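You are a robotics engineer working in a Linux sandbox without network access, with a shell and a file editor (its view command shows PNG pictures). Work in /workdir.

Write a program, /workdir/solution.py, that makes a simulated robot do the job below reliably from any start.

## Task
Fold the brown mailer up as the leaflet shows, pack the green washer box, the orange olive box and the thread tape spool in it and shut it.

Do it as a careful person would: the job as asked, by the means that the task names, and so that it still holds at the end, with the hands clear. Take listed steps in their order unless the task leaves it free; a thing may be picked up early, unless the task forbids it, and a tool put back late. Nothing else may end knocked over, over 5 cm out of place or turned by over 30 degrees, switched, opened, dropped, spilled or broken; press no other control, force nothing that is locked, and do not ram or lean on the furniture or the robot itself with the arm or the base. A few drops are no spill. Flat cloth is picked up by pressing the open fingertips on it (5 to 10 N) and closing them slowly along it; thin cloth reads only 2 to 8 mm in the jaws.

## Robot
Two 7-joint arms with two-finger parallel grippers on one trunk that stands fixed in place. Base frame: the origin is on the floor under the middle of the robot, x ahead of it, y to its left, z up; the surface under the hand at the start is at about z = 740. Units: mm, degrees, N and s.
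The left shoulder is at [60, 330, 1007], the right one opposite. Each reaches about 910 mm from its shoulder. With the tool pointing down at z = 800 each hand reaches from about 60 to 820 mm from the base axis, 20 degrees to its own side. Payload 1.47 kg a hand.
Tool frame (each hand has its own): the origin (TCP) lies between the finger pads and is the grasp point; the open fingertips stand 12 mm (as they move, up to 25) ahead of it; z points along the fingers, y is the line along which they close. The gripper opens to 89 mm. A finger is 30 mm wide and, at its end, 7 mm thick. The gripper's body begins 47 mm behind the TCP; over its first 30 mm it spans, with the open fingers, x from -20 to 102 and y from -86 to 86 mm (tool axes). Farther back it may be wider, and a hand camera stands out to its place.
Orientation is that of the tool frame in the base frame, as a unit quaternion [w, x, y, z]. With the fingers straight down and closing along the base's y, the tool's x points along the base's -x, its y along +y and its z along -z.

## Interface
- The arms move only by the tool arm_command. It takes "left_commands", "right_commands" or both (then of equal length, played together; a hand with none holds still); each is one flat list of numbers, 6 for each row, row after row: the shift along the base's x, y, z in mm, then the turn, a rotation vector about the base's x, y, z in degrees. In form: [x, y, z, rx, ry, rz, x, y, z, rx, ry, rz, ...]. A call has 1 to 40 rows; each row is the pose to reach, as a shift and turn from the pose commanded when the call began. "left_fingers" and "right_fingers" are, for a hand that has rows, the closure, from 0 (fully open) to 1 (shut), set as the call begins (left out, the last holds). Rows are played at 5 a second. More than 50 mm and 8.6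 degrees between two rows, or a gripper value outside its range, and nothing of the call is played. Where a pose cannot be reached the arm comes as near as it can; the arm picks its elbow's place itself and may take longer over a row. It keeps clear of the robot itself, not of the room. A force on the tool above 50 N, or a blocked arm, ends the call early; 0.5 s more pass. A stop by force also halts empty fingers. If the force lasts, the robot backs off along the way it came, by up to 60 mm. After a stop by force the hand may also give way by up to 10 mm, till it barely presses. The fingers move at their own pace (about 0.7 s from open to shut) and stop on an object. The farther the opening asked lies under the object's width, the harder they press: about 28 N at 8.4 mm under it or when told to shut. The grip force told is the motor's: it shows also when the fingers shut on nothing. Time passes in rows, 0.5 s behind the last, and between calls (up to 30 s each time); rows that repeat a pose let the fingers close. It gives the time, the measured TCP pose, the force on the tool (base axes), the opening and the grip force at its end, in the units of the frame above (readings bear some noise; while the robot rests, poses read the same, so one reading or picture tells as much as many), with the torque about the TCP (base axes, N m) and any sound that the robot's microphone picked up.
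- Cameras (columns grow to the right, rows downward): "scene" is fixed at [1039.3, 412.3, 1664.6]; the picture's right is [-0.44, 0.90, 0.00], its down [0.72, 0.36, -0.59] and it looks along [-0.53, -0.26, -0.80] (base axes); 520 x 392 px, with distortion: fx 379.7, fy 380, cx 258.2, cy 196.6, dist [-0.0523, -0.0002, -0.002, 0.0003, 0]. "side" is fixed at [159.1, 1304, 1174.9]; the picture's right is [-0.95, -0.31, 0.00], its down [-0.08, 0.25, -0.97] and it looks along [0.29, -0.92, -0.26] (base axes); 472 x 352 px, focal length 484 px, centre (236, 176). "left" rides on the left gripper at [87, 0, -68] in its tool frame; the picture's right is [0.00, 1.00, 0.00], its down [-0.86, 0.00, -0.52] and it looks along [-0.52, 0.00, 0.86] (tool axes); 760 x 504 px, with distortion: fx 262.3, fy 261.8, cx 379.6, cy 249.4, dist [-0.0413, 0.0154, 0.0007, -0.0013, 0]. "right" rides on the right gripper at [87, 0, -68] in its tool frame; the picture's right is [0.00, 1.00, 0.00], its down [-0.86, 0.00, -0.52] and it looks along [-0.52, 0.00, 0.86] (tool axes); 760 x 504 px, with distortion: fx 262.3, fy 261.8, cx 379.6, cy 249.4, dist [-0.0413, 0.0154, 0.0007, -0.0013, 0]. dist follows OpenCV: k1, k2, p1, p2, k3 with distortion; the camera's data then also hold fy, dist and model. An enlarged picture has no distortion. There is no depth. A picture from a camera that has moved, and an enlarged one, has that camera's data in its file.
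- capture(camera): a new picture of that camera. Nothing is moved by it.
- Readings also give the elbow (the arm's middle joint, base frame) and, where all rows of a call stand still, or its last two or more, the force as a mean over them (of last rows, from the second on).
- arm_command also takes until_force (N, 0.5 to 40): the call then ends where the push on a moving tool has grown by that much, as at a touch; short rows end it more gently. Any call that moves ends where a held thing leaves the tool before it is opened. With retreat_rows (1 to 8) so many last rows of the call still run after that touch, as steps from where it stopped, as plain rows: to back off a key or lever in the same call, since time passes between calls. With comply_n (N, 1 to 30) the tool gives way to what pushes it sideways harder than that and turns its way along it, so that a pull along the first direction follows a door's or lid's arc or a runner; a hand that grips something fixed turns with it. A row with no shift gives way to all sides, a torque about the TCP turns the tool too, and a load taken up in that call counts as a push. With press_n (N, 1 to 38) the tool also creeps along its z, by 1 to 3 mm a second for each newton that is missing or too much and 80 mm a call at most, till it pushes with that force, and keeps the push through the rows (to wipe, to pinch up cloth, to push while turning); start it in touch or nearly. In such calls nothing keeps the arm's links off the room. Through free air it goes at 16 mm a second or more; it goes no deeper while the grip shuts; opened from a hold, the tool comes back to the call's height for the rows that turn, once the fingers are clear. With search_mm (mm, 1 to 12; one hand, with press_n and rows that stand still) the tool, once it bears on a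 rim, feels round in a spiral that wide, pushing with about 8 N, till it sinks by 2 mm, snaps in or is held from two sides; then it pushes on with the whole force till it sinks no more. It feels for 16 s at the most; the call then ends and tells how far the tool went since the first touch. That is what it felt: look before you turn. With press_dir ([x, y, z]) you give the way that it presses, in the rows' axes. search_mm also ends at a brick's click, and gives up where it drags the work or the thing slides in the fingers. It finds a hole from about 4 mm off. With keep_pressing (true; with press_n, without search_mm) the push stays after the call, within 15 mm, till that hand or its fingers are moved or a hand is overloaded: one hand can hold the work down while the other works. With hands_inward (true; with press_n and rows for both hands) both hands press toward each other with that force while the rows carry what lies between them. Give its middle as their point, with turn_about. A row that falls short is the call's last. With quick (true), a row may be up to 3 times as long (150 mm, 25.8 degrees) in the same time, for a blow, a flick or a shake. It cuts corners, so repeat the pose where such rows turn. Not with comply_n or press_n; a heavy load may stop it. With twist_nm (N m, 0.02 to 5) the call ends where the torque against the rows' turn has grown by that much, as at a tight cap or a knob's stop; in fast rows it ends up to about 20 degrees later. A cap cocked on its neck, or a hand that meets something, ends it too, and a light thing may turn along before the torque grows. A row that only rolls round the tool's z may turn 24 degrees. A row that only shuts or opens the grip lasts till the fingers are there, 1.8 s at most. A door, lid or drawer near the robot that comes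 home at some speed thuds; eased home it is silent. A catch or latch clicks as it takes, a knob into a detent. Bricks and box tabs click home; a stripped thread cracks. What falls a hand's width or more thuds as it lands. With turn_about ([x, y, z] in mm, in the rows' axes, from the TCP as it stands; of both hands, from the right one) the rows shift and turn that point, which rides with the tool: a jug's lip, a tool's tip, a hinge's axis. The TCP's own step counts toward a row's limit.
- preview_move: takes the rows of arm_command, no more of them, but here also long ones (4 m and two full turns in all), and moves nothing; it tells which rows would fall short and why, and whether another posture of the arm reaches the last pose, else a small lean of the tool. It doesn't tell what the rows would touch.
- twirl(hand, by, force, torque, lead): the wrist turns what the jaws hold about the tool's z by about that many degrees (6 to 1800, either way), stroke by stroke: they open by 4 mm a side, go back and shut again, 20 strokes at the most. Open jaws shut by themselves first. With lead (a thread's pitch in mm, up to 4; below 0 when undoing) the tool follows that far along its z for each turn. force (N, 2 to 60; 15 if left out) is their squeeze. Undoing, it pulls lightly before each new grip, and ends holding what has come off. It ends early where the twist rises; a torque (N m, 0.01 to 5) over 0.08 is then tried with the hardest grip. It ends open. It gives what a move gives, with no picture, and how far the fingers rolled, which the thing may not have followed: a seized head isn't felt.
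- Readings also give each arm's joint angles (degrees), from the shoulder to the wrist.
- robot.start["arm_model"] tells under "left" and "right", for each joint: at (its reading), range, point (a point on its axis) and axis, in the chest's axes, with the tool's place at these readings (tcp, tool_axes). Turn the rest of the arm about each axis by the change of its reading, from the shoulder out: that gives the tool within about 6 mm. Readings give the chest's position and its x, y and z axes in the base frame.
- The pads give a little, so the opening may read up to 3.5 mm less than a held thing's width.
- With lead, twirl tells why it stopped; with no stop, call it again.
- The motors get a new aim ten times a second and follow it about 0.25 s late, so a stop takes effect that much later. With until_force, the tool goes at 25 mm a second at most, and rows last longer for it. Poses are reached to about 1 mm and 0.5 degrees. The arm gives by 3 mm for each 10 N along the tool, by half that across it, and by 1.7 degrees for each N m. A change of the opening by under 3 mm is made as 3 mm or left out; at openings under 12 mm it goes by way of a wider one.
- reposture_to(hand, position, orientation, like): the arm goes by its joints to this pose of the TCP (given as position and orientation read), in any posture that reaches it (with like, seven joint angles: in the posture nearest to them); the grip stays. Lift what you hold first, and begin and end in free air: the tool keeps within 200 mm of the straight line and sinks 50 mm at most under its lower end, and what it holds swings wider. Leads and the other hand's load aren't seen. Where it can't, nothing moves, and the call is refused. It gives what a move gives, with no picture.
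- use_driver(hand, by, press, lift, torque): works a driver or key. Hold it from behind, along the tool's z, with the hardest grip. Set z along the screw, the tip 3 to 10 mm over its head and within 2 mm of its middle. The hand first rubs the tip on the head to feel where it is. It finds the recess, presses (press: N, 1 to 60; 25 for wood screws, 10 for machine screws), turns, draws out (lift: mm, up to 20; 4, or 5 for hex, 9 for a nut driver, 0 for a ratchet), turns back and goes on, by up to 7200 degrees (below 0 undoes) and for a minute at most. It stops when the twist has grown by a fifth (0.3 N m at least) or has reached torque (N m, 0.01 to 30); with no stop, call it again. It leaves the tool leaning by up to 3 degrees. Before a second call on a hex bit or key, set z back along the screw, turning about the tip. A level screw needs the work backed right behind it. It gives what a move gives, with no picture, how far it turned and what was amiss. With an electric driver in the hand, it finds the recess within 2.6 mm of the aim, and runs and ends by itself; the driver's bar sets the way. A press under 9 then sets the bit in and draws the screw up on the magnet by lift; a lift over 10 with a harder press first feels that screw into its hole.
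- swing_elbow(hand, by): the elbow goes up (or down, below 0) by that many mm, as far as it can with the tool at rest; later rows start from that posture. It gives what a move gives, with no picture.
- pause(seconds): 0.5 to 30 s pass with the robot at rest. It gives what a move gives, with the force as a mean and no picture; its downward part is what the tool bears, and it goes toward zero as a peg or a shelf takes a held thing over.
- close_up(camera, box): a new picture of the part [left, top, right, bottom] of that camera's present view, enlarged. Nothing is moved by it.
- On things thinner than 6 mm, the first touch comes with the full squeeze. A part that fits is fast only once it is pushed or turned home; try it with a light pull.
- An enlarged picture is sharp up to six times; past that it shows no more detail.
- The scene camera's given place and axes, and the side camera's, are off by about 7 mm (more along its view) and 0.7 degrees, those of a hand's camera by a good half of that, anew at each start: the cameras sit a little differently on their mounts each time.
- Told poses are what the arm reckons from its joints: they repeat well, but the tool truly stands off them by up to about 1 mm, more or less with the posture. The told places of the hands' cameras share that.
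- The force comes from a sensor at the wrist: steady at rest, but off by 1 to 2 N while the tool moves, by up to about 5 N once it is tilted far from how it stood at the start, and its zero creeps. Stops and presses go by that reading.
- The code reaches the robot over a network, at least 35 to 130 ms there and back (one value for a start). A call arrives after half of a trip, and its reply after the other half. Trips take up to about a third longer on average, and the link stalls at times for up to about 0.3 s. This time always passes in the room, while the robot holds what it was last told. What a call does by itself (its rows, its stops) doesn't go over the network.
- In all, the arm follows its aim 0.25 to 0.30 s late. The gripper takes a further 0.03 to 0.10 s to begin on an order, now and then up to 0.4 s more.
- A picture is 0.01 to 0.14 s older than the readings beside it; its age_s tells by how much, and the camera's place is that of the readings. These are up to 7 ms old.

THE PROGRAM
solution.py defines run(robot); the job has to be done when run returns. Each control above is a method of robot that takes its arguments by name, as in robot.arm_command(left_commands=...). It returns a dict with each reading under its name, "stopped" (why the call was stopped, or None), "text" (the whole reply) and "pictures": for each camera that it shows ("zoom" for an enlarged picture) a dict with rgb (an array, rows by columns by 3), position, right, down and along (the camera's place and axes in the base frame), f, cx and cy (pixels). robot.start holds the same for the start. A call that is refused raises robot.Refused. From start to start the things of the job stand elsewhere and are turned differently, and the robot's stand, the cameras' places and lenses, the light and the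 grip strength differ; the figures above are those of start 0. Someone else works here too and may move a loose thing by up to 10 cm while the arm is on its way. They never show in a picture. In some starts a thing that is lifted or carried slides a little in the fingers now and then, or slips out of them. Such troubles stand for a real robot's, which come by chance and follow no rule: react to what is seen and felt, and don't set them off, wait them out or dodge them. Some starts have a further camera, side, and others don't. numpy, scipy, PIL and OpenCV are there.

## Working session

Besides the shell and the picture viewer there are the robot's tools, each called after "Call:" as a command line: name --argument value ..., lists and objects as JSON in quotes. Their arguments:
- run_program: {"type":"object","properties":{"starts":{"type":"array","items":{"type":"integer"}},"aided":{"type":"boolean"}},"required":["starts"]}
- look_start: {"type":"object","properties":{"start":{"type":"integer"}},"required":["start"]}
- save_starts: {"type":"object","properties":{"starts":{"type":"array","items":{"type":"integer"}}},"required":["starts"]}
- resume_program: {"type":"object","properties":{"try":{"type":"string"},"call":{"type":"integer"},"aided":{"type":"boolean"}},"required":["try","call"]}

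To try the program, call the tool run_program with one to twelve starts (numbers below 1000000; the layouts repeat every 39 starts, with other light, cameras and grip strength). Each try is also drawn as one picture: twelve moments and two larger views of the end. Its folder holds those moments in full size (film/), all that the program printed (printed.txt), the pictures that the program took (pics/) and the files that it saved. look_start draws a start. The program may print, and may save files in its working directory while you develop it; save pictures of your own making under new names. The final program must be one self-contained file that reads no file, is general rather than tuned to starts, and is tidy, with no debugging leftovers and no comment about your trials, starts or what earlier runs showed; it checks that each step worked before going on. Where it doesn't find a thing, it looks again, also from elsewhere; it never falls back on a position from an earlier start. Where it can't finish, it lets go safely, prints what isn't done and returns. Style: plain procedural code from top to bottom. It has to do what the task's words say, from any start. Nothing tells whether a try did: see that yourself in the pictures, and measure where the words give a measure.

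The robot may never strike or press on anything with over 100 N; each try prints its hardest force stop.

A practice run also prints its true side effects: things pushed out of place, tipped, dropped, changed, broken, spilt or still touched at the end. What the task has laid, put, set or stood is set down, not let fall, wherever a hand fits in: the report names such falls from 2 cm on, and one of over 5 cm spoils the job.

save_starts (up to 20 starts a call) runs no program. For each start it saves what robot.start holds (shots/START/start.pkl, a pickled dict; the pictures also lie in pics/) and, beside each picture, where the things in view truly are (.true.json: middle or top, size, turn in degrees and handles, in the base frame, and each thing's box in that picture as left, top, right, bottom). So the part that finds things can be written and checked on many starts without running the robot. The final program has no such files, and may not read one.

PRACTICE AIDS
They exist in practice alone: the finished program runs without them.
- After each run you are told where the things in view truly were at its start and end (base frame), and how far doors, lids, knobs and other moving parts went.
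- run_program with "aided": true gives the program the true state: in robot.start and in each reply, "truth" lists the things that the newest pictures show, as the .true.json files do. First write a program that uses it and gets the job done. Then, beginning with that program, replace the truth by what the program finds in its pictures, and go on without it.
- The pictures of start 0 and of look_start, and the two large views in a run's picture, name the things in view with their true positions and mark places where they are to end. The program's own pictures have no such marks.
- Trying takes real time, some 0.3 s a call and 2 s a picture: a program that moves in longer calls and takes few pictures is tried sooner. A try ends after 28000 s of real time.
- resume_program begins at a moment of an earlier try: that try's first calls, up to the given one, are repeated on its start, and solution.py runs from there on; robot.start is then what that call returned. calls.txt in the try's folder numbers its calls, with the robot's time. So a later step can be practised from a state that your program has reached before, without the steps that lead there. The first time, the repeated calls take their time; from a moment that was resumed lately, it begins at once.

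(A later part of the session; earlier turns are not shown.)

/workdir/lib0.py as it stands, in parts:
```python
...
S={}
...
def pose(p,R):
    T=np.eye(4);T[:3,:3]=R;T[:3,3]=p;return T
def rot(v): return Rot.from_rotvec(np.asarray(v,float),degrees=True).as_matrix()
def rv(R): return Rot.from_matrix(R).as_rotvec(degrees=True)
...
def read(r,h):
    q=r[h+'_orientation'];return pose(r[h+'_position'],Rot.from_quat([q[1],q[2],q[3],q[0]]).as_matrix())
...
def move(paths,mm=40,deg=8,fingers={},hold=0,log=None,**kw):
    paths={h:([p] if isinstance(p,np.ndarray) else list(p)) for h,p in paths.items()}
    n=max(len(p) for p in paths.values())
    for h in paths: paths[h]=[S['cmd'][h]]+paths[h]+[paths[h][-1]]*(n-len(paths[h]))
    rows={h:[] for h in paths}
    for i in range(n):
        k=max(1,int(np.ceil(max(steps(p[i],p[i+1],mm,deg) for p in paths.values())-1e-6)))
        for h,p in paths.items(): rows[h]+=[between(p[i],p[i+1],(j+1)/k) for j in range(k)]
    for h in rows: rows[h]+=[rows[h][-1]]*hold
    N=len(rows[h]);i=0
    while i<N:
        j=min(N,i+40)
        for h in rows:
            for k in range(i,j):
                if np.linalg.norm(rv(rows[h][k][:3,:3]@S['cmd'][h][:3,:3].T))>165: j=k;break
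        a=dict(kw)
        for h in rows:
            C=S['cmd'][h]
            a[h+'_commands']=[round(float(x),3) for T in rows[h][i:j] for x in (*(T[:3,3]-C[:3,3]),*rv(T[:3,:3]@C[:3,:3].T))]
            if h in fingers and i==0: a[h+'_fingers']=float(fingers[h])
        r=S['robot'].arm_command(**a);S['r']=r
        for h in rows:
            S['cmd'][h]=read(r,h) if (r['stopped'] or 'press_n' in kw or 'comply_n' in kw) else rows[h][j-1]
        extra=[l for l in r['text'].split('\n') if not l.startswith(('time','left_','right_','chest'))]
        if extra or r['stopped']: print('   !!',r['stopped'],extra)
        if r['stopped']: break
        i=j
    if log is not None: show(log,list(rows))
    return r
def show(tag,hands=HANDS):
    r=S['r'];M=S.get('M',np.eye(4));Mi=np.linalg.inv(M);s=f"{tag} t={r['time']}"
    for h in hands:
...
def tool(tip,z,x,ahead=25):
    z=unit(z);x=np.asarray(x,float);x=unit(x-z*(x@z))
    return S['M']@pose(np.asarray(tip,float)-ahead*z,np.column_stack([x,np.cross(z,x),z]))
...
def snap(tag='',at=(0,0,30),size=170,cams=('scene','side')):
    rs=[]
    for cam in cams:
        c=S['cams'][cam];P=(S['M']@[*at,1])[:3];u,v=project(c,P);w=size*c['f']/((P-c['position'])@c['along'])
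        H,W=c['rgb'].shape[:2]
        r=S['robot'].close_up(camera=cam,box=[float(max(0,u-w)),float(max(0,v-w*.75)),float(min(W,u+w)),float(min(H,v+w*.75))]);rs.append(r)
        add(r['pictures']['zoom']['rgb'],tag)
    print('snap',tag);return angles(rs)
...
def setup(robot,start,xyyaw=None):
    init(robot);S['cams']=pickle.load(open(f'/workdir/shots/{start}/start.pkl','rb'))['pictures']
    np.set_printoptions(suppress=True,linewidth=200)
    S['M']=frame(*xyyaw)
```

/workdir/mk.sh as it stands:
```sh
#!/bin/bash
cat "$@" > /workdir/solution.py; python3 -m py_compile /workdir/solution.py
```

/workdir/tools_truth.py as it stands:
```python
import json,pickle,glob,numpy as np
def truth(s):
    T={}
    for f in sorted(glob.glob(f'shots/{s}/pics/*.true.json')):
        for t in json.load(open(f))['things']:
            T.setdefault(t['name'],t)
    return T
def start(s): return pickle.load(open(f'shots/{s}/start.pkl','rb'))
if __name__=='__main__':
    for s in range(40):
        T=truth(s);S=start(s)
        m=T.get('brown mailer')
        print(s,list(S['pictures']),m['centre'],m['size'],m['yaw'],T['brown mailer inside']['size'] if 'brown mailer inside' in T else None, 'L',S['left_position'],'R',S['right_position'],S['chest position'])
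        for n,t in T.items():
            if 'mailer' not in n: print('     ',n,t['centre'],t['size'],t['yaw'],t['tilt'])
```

View /workdir/v/tops.png

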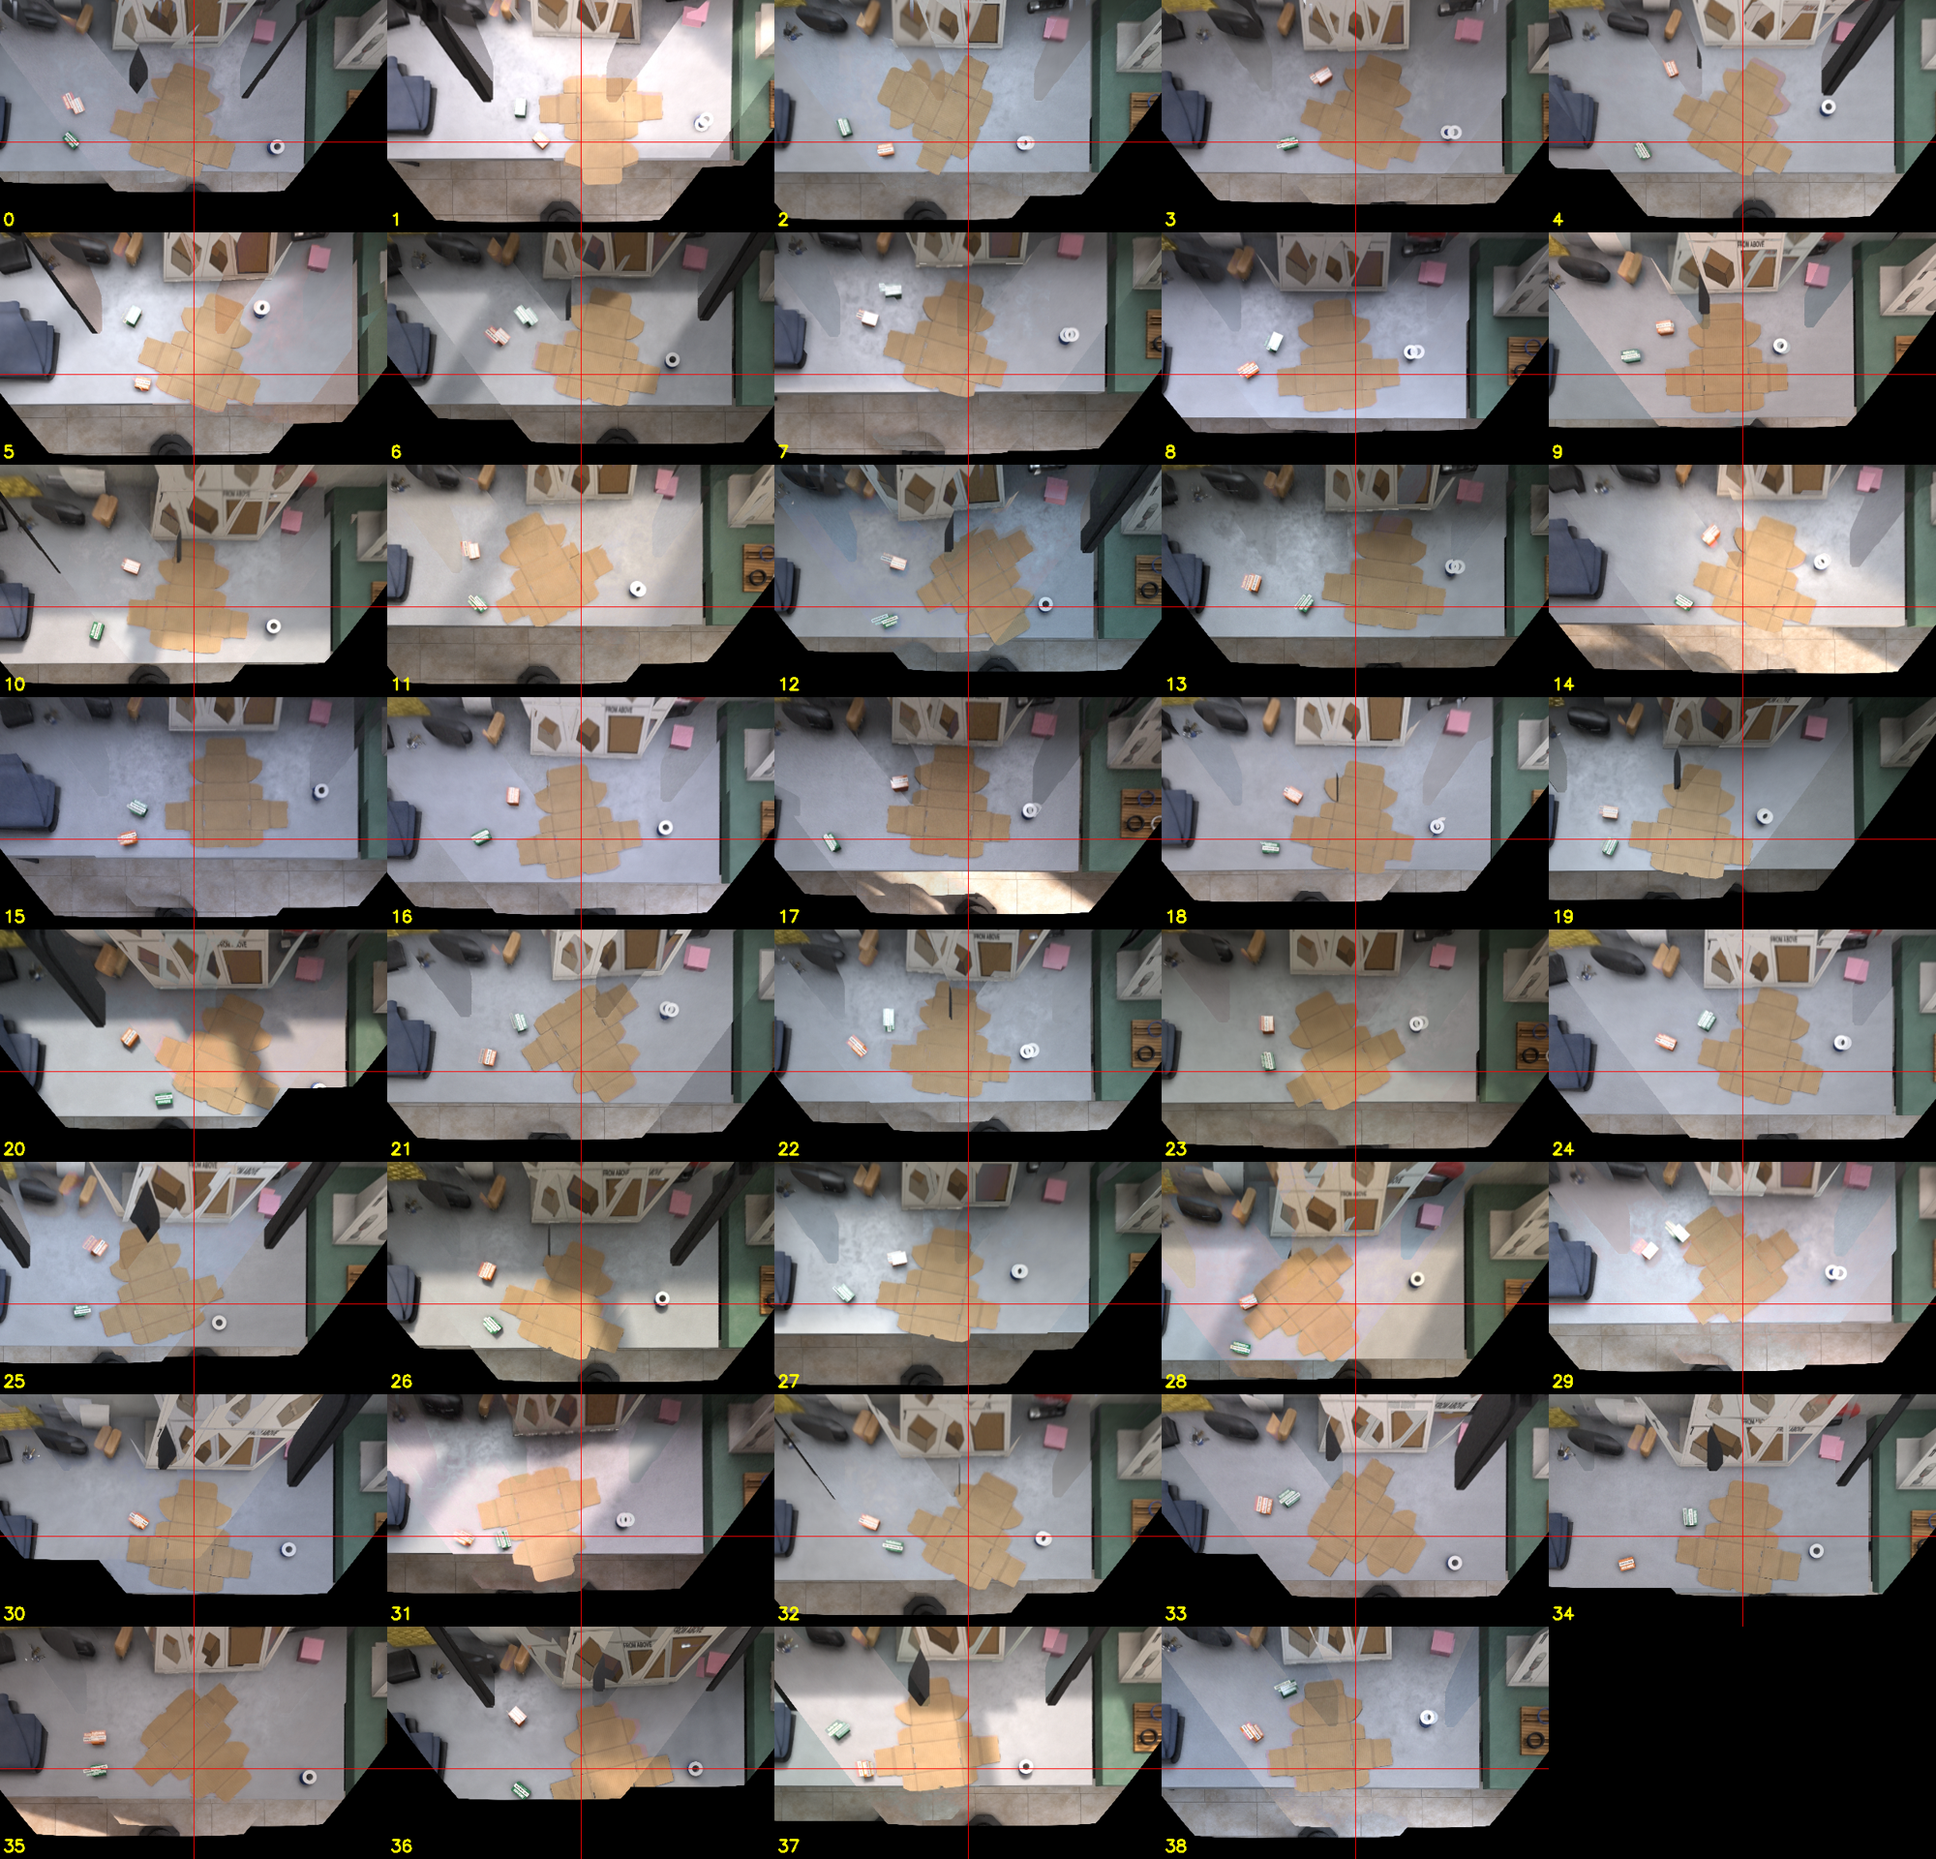

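View /workdir/v/rect2.png

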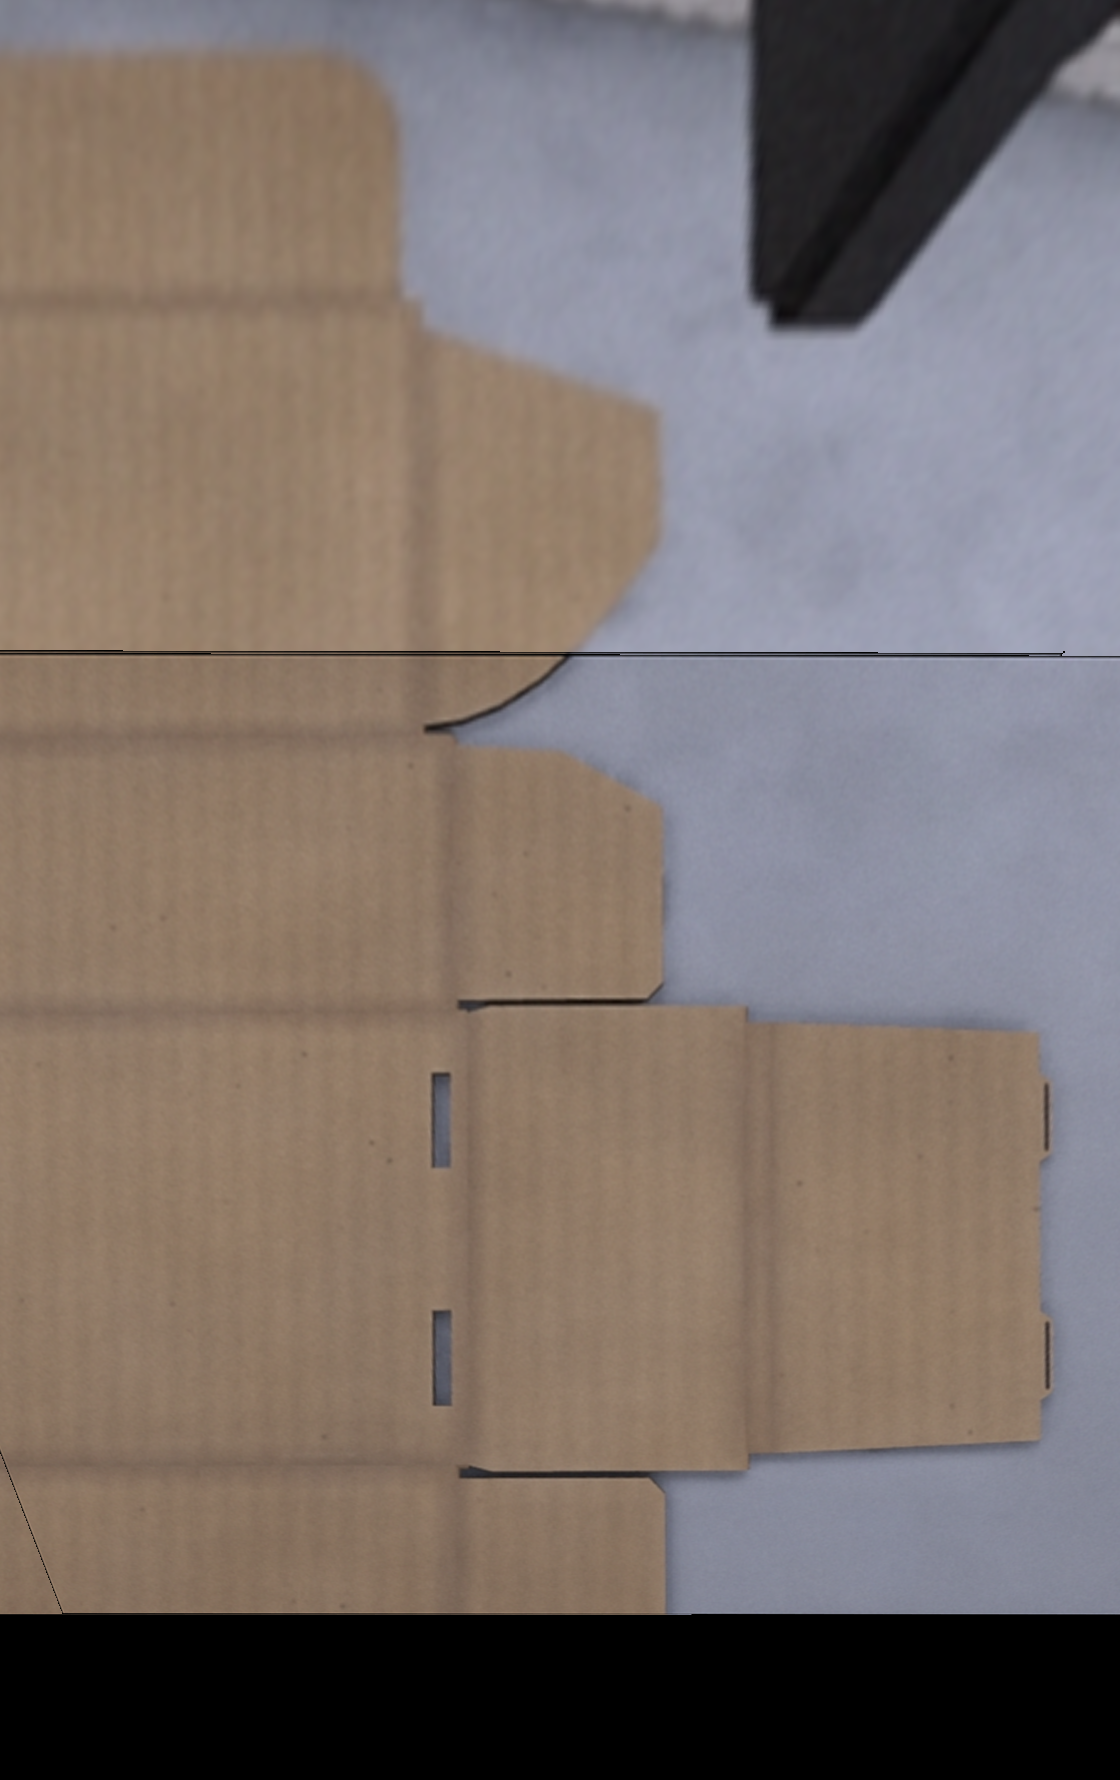

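```bash
cd /workdir
python3 - <<'E'
s=open('lib0.py').read()
s=s.replace("""        for h in rows:
            S['cmd'][h]=read(r,h) if (r['stopped'] or 'press_n' in kw or 'comply_n' in kw) else rows[h][j-1]
        extra=[l for l in r['text'].split('\\n') if not l.startswith(('time','left_','right_','chest'))]
        if extra or r['stopped']: print('   !!',r['stopped'],extra)
        if r['stopped']: break
""","""        extra=[l for l in r['text'].split('\\n') if not l.startswith(('time','left_','right_','chest')) and 'joints allow' not in l and 'changed by as much' not in l]
        short_='out of reach' in r['text']
        for h in rows:
            S['cmd'][h]=read(r,h) if (r['stopped'] or short_ or 'press_n' in kw or 'comply_n' in kw) else rows[h][j-1]
        if extra: print('   !!',extra)
        if r['stopped'] or short_: break
""")
s+='''
def sd(a): return np.sin(np.radians(a))
def cd(a): return np.cos(np.radians(a))
def shifted(h,d): return pose(S['cmd'][h][:3,3]+S['M'][:3,:3]@np.asarray(d,float),S['cmd'][h][:3,:3])
def tipM(h): return (np.linalg.inv(S['M'])@read(S['r'],h)@[0,0,25,1])[:3]
'''
open('lib0.py','w').write(s)
E
cat > e2.py <<'E'
def run(robot):
    setup(robot,16,(484,11,-81))
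    D=[0,0,-1];F=[0,-1,0]
    zl=[sd(25),0,-cd(25)]
    move({'left':tool([-55,20,100],zl,F),'right':tool([180,-140,100],D,F)},fingers={'left':1,'right':1},log='a')
    snap('finger',at=(-55,20,130),size=60,cams=('scene',));snap('finger',at=(180,-140,130),size=60,cams=('side',))
    move({'left':tool([-55,20,12],zl,F)})
    move({'left':tool([-55,20,-5],zl,F)},mm=1,until_force=3,log='touch')
    move({'left':shifted('left',[0,0,-4])},hold=3,log='press')
    move({'right':tool([55,-146,60],D,F)})
    move({'right':tool([55,-146,6],D,F)})
    move({'right':tool([55,-146,-5],D,F)},mm=1,until_force=2,log='table')
    z0=tipM('right')[2]
    move({'right':tool([55,-146,z0+.6],D,F)},hold=3,log='off')
    move({'right':tool([55,-130,z0+.6],D,F)},mm=1,until_force=3,log='edge')
    move({'right':S['cmd']['right']},hold=3,log='still')
    y0=tipM('right')[1]
    snap('edge',at=(55,-120,15),size=70)
    L=68.8
    def arc(a,inw=1.5): return tool([55,y0+L*(1-cd(a))+inw,z0+.6+L*sd(a)],D,F)
    for a0,a1 in((0,10),(10,30),(30,50),(50,70),(70,90)):
        move({'right':[arc(a) for a in np.linspace(a0,a1,6)]},hold=3,log=f'arc{a1}')
        snap(f'arc{a1}',at=(55,-100,30),size=90)
    move({'right':shifted('right',[0,-60,0])},hold=3,log='rel')
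    snap('rel',at=(55,-100,30),size=120)
    robot.pause(seconds=20)
    snap('rel',at=(55,-100,30),size=120)
E
./mk.sh lib0.py e2.py
```

```text
(no output)
```

Call:
run_program --starts '[16]' --aided true

```text
start 16: the program ran to its end; ended at 73 s after 35 calls; force stops 0; side effects: spares mailer is still touched; picture: runs/006_start16/film.png
truly, at the start (base frame, mm): brown mailer middle [484.0, 11.0, 741.0], turned -81.0 degrees; green washer box middle [501.0, 378.0, 748.0], turned 117.0 degrees; brown mailer inside top [488.0, 11.0, 743.0], turned -81.0 degrees; orange olive box middle [654.0, 259.0, 748.0], turned 175.0 degrees; thread tape spool middle [534.0, -312.0, 748.0], turned 70.0 degrees; brown mailer right front ear middle [414.0, -118.0, 741.0], turned to -0.0 degrees (shut 90.0, open 0.0); brown mailer front wall middle [394.0, -4.0, 741.0], turned to 0.0 degrees (shut 90.0, open 0.0); brown mailer right outer wall middle [505.0, -116.0, 741.0], turned to -0.0 degrees (shut 90.0, open 0.0); brown mailer left inner wall middle [451.0, 211.0, 741.0], turned to 0.0 degrees (shut 90.0, open 0.0); brown mailer left wall top middle [457.0, 174.0, 741.0], turned to 0.0 degrees (shut 90.0, open 0.0); brown mailer right wall top middle [511.0, -153.0, 741.0], turned to 0.0 degrees (shut 90.0, open 0.0); brown mailer left outer wall middle [463.0, 137.0, 741.0], turned to -0.0 degrees (shut 90.0, open 0.0); brown mailer left front ear middle [376.0, 109.0, 741.0], turned to -0.0 degrees (shut 90.0, open 0.0); brown mailer right inner wall middle [517.0, -190.0, 741.0], turned to 0.0 degrees (shut 90.0, open 0.0); brown mailer left back ear middle [553.0, 139.0, 741.0], turned to 0.0 degrees (shut 90.0, open 0.0); brown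 mailer right back ear middle [591.0, -88.0, 741.0], turned to 0.0 degrees (shut 90.0, open 0.0)
truly, at the end (base frame, mm): brown mailer middle [487.0, 11.0, 741.0], turned -80.0 degrees; green washer box middle [501.0, 378.0, 748.0], turned 117.0 degrees; brown mailer inside top [491.0, 12.0, 743.0], turned -80.0 degrees; orange olive box middle [654.0, 259.0, 748.0], turned 175.0 degrees; thread tape spool middle [534.0, -312.0, 748.0], turned 70.0 degrees; brown mailer left outer wall middle [464.0, 137.0, 741.0], turned to -0.0 degrees (shut 90.0, open 0.0); brown mailer left back ear middle [554.0, 140.0, 742.0], turned to 0.0 degrees (shut 90.0, open 0.0); brown mailer back wall middle [576.0, 27.0, 741.0], turned to -0.0 degrees (shut 90.0, open 0.0); brown mailer left wall top middle [457.0, 174.0, 741.0], turned to -0.0 degrees (shut 90.0, open 0.0); brown mailer front wall middle [397.0, -5.0, 741.0], turned to 0.0 degrees (shut 90.0, open 0.0); brown mailer right front ear middle [419.0, -118.0, 742.0], turned to 0.0 degrees (shut 90.0, open 0.0); brown mailer left front ear middle [378.0, 108.0, 742.0], turned to 0.0 degrees (shut 90.0, open 0.0); brown mailer left inner wall middle [451.0, 211.0, 741.0], turned to 0.0 degrees (shut 90.0, open 0.0); brown mailer left lid wing middle [645.0, 149.0, 741.0], turned to 0.0 degrees (shut 90.0, open 0.0); brown mailer lid middle [664.0, 43.0, 741.0], turned to 0.0 degrees (shut 90.0, open 0.0); brown mailer right outer wall middle [509.0, -115.0, 741.0], turned to -0.0 degrees (shut 90.0, open 0.0)
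truly, parts that move: brown mailer right front ear turns from 90 (shut) to 0 (open) degrees: -0 at the start, -0 to -0 on the way, 0 at the end; brown mailer front wall turns from 90 (shut) to 0 (open) degrees: 0 at the start, 0 to 0 on the way, 0 at the end; brown mailer right outer wall turns from 90 (shut) to 0 (open) degrees: -0 at the start, -0 to -0 on the way, -0 at the end; brown mailer left inner wall turns from 90 (shut) to 0 (open) degrees: 0 at the start, 0 to 0 on the way, 0 at the end; brown mailer left wall top turns from 90 (shut) to 0 (open) degrees: 0 at the start, 0 to 0 on the way, -0 at the end; brown mailer right wall top turns from 90 (shut) to 0 (open) degrees: 0 at the start, 0 to 0 on the way, 0 at the end; brown mailer left outer wall turns from 90 (shut) to 0 (open) degrees: -0 at the start, -0 to -0 on the way, -0 at the end; brown mailer left front ear turns from 90 (shut) to 0 (open) degrees: -0 at the start, -0 to -0 on the way, 0 at the end
a=-0 frwa=0 Lbaea=0 Lfrea=-0 Linwa=0 Louwa=-0 Lwato=0 Rfrea=-0 Rinwa=0 Rouwa=-0 Rwato=0 [([484.0, 11.0, 741.0], -81.0, 0)]
snap finger
   ANG bawa=-0 frwa=0 Lbaea=0 Lfrea=-0 Linwa=0 Louwa=-0 Lwato=0 Rfrea=-0 Rinwa=0 Rouwa=-0 Rwato=0 [([484.0, 11.0, 741.0], -81.0, 0)]
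touch t=7.1 | l tip [-54.8  19.8   3.7] err [0. 0. 0.] 0.0d F [ 0.2 -0.2  0.7] op 0.0
press t=8.6 | l tip [-54.8  20.1   3.1] err [0.  0.3 3.4] 0.1d F [-1.8 -2.1  7.6] op 0.0
table t=13.6 | r tip [  55.  -146.6   -0.6] err [0. 0. 0.] 0.0d F [ 0.2 -0.   0. ] op 0.0
off t=15.1 | r tip [  54.8 -145.5   -0.7] err [-0.2  0.4 -0.7] 0.1d F [ 0.2 -0.   0.4] op 0.0
edge t=17.9 | r tip [  54.9 -137.2   -0.2] err [0. 0. 0.] 0.0d F [ 0.1 -0.1  0.1] op 0.0
still t=19.4 | r tip [  55.1 -137.6   -0.4] err [ 0.2 -0.3 -0.2] 0.0d F [ 0.2 -0.1  0.2] op 0.0
snap edge
   ANG bawa=-0 frwa=0 Lbaea=0 Lfrea=0 Linwa=-0 Lliwi=0 Louwa=0 Lwato=-0 li=0 Rfrea=0 Rouwa=-0 [([487.0, 11.0, 741.0], -80.0, 0)]
arc10 t=22.8 | r tip [  55.1 -135.4   12. ] err [ 0.1 -0.5  0.1] 0.1d F [ 0.2 -0.1  0.3] op 0.0
snap arc10
   ANG bawa=-0 frwa=0 Lbaea=0 Lfrea=0 Linwa=-0 Lliwi=0 Louwa=0 Lwato=-0 li=0 Rfrea=0 Rouwa=-0 [([487.0, 11.0, 741.0], -80.0, 0)]
arc30 t=26.9 | r tip [  55.3 -127.2   34.5] err [ 0.3 -0.4  0.1] 0.1d F [ 0.2 -0.2  0.2] op 0.0
snap arc30
   ANG bawa=-0 frwa=0 Lbaea=0 Lfrea=0 Linwa=-0 Lliwi=0 Louwa=0 Lwato=-0 li=0 Rfrea=0 Rouwa=-0 [([487.0, 11.0, 741.0], -80.0, 0)]
arc50 t=31.2 | r tip [  55.5 -111.9   52.5] err [ 0.5 -0.5 -0.2] 0.1d F [ 0.1 -0.1  0.1] op 0.0
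snap arc50
   ANG bawa=-0 frwa=0 Lbaea=0 Lfrea=0 Linwa=-0 Lliwi=0 Louwa=0 Lwato=-0 li=0 Rfrea=0 Rouwa=-0 [([487.0, 11.0, 741.0], -80.0, 0)]
arc70 t=36.1 | r tip [ 55.7 -91.5  65. ] err [ 0.7 -0.7  0.3] 0.1d F [ 0.2 -0.3  0.3] op 0.0
snap arc70
   ANG bawa=-0 frwa=0 Lbaea=0 Lfrea=0 Linwa=0 Lliwi=0 Louwa=0 Lwato=-0 Rfrea=0 Rouwa=-0 Rwato=0 [([487.0, 11.0, 741.0], -80.0, 0)]
arc90 t=41.5 | r tip [ 54.8 -67.5  68.3] err [-0.2 -0.2 -0.5] 0.1d F [-0.  -0.1  0.2] op 0.0
snap arc90
   ANG bawa=-0 frwa=0 Lbaea=0 Lfrea=0 Linwa=0 Lliwi=0 Louwa=-0 Lwato=-0 Rfrea=0 Rouwa=-0 Rwato=0 [([487.0, 11.0, 741.0], -80.0, 0)]
rel t=46.7 | r tip [  55.  -127.6   68.8] err [ 0.  -0.4  0. ] 0.1d F [ 0.1 -0.5  0.2] op 0.0
snap rel
   ANG bawa=-0 frwa=0 Lbaea=0 Lfrea=0 Linwa=0 Lliwi=0 Louwa=-0 Lwato=-0 li=0 Rfrea=0 Rouwa=-0 [([487.0, 11.0, 741.0], -80.0, 0)]
snap rel
   ANG bawa=-0 frwa=0 Lbaea=0 Lfrea=0 Linwa=0 Lliwi=0 Louwa=-0 Lwato=-0 li=0 Rfrea=0 Rouwa=-0 [([487.0, 11.0, 741.0], -80.0, 0)]
```

View /workdir/runs/006_start16/sheet.png

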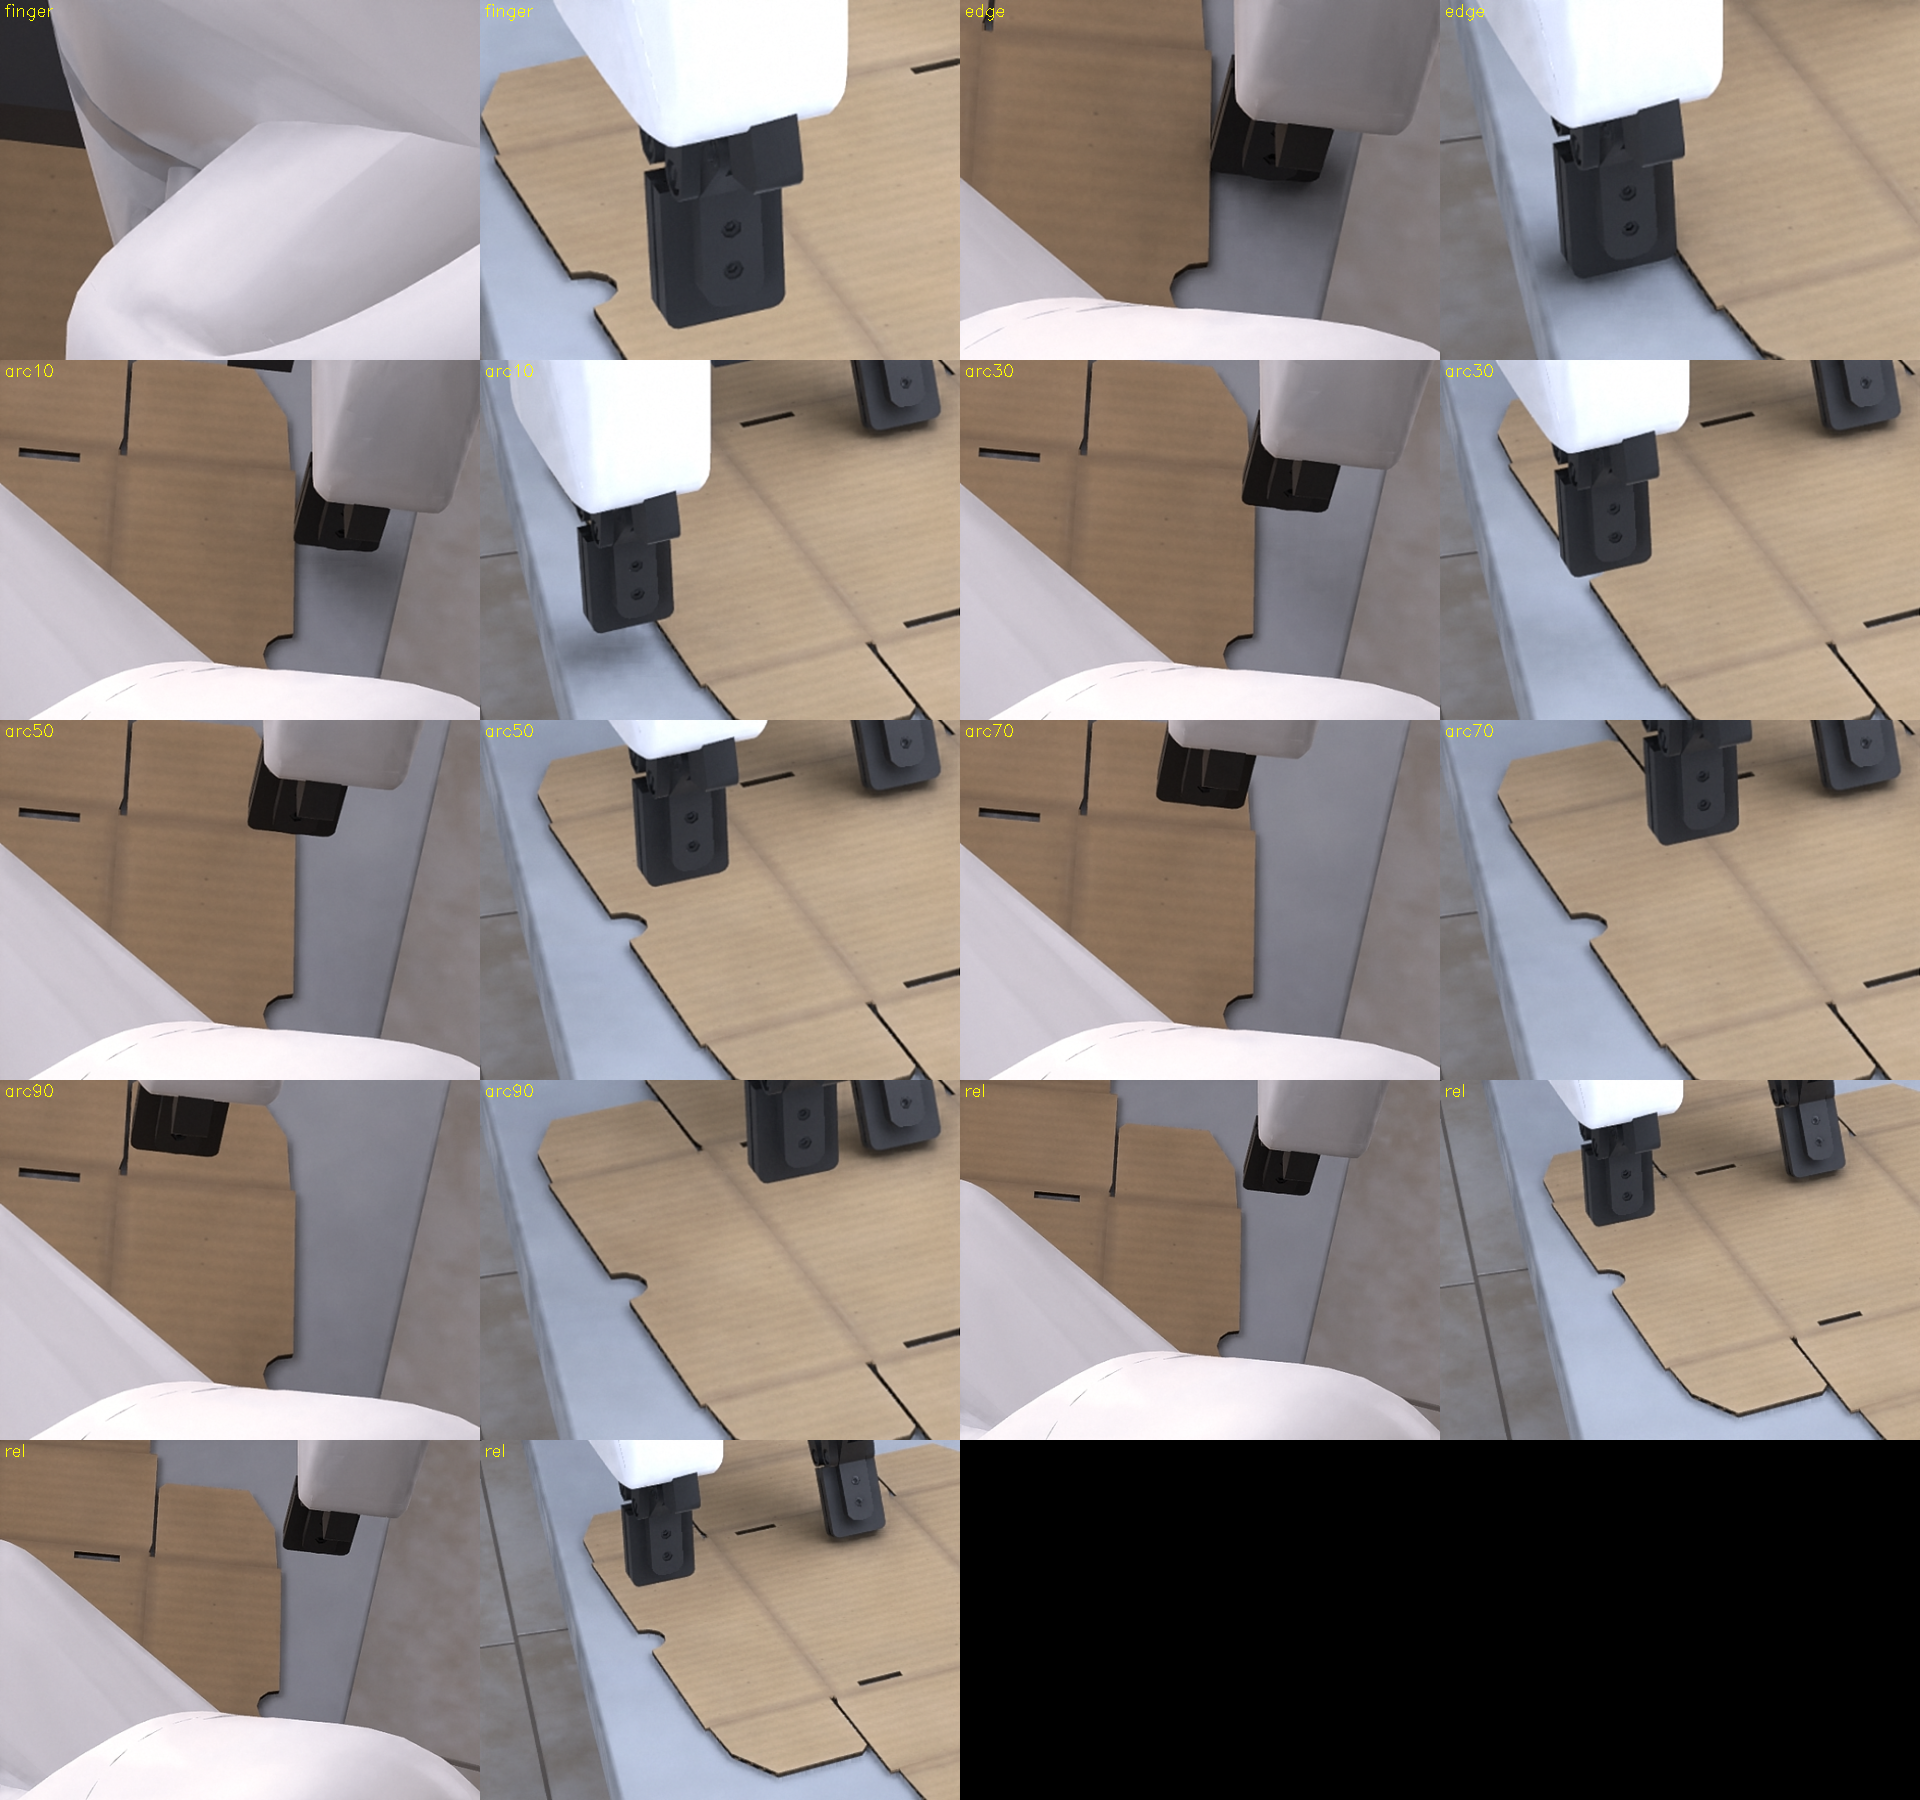

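```bash
cd /workdir; cat >> lib0.py <<'E'
def roll_path(A,B,extra):
    za,zb=A[:3,2],B[:3,2];ax=np.cross(za,zb);n=np.linalg.norm(ax)
    sw=ax/n*np.degrees(np.arctan2(n,za@zb)) if n>1e-6 else np.zeros(3)
    Q=(rot(sw)@A[:3,:3]).T@B[:3,:3];tw=np.degrees(np.arctan2(Q[1,0],Q[0,0]))
    if extra: tw-=360*np.sign(tw)
    k=max(1,int(np.ceil((abs(tw)+np.linalg.norm(sw))/30)))
    return [pose(A[:3,3]+(B[:3,3]-A[:3,3])*t,rot(sw*t)@A[:3,:3]@rot([0,0,tw*t])) for t in np.arange(1,k+1)/k]
def preview(h,path):
    C=S['cmd'][h]
    r=S['robot'].preview_move(**{h+'_commands':[round(float(x),3) for T in path for x in (*(T[:3,3]-C[:3,3]),*rv(T[:3,:3]@C[:3,:3].T))]})
    return r['text']
def go(h,T,f=None,**kw):
    fg={} if f is None else {h:f}
    txt=[]
    for extra in(0,1):
        p=roll_path(S['cmd'][h],T,extra);t=preview(h,p);txt.append(t)
        if 'short' not in t: break
    else:
        print('   GO FAILS',h,txt);p=roll_path(S['cmd'][h],T,0)
    if S.get('pv',0)<1: S['pv']=1;print(txt)
    return move({h:p},fingers=fg,**kw)
E
cat > e2.py <<'E'
def run(robot):
    setup(robot,16,(484,11,-81))
    D=[0,0,-1];F=[0,-1,0]
    go('right',tool([150,-140,150],D,[1,0,0]),f=1,log='a')
    zl=[0,-sd(15),-cd(15)]
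    go('left',tool([-150,0,200],D,[0,1,0],12),f=0,log='a')
    move({'left':[tool([0,35,100],zl,[0,1,0],12),tool([0,35,12],zl,[0,1,0],12)]})
    move({'left':tool([0,35,-5],zl,[0,1,0],12)},mm=1,until_force=3,log='touch')
    move({'left':shifted('left',[0,0,-8])},hold=3,log='press')
    X=[1,0,0]
    move({'right':[tool([30,-140,60],D,X),tool([30,-140,6],D,X)]})
    move({'right':tool([30,-140,-5],D,X)},mm=1,until_force=2,log='table')
    z0=tipM('right')[2]
    for y in(-134,-132,-131,-130,-129):
        r=move({'right':tool([30,y,z0+.4],D,X)},hold=3,log='edge')
        if np.linalg.norm(r['right_mean force'])>4: break
    y0=y
    snap('edge',at=(30,-120,15),size=70,cams=['side'])
    L=68.8
    def arc(a,inw=0): return tool([30,y0+L*(1-cd(a))+inw,z0+.4+L*sd(a)],D,X)
    for a0,a1 in((0,10),(10,30),(30,50),(50,70),(70,90)):
        move({'right':[arc(a) for a in np.linspace(a0,a1,6)]},hold=3,log=f'arc{a1}')
        snap(f'arc{a1}',at=(30,-100,30),size=90,cams=['side'])
    move({'right':shifted('right',[0,-60,0])},hold=3,log='rel')
    snap('rel',at=(55,-100,30),size=120,cams=['side'])
    robot.pause(seconds=20)
    snap('rel',at=(55,-100,30),size=220,cams=['side'])
E
./mk.sh lib0.py e2.py
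```

```text
(no output)
```

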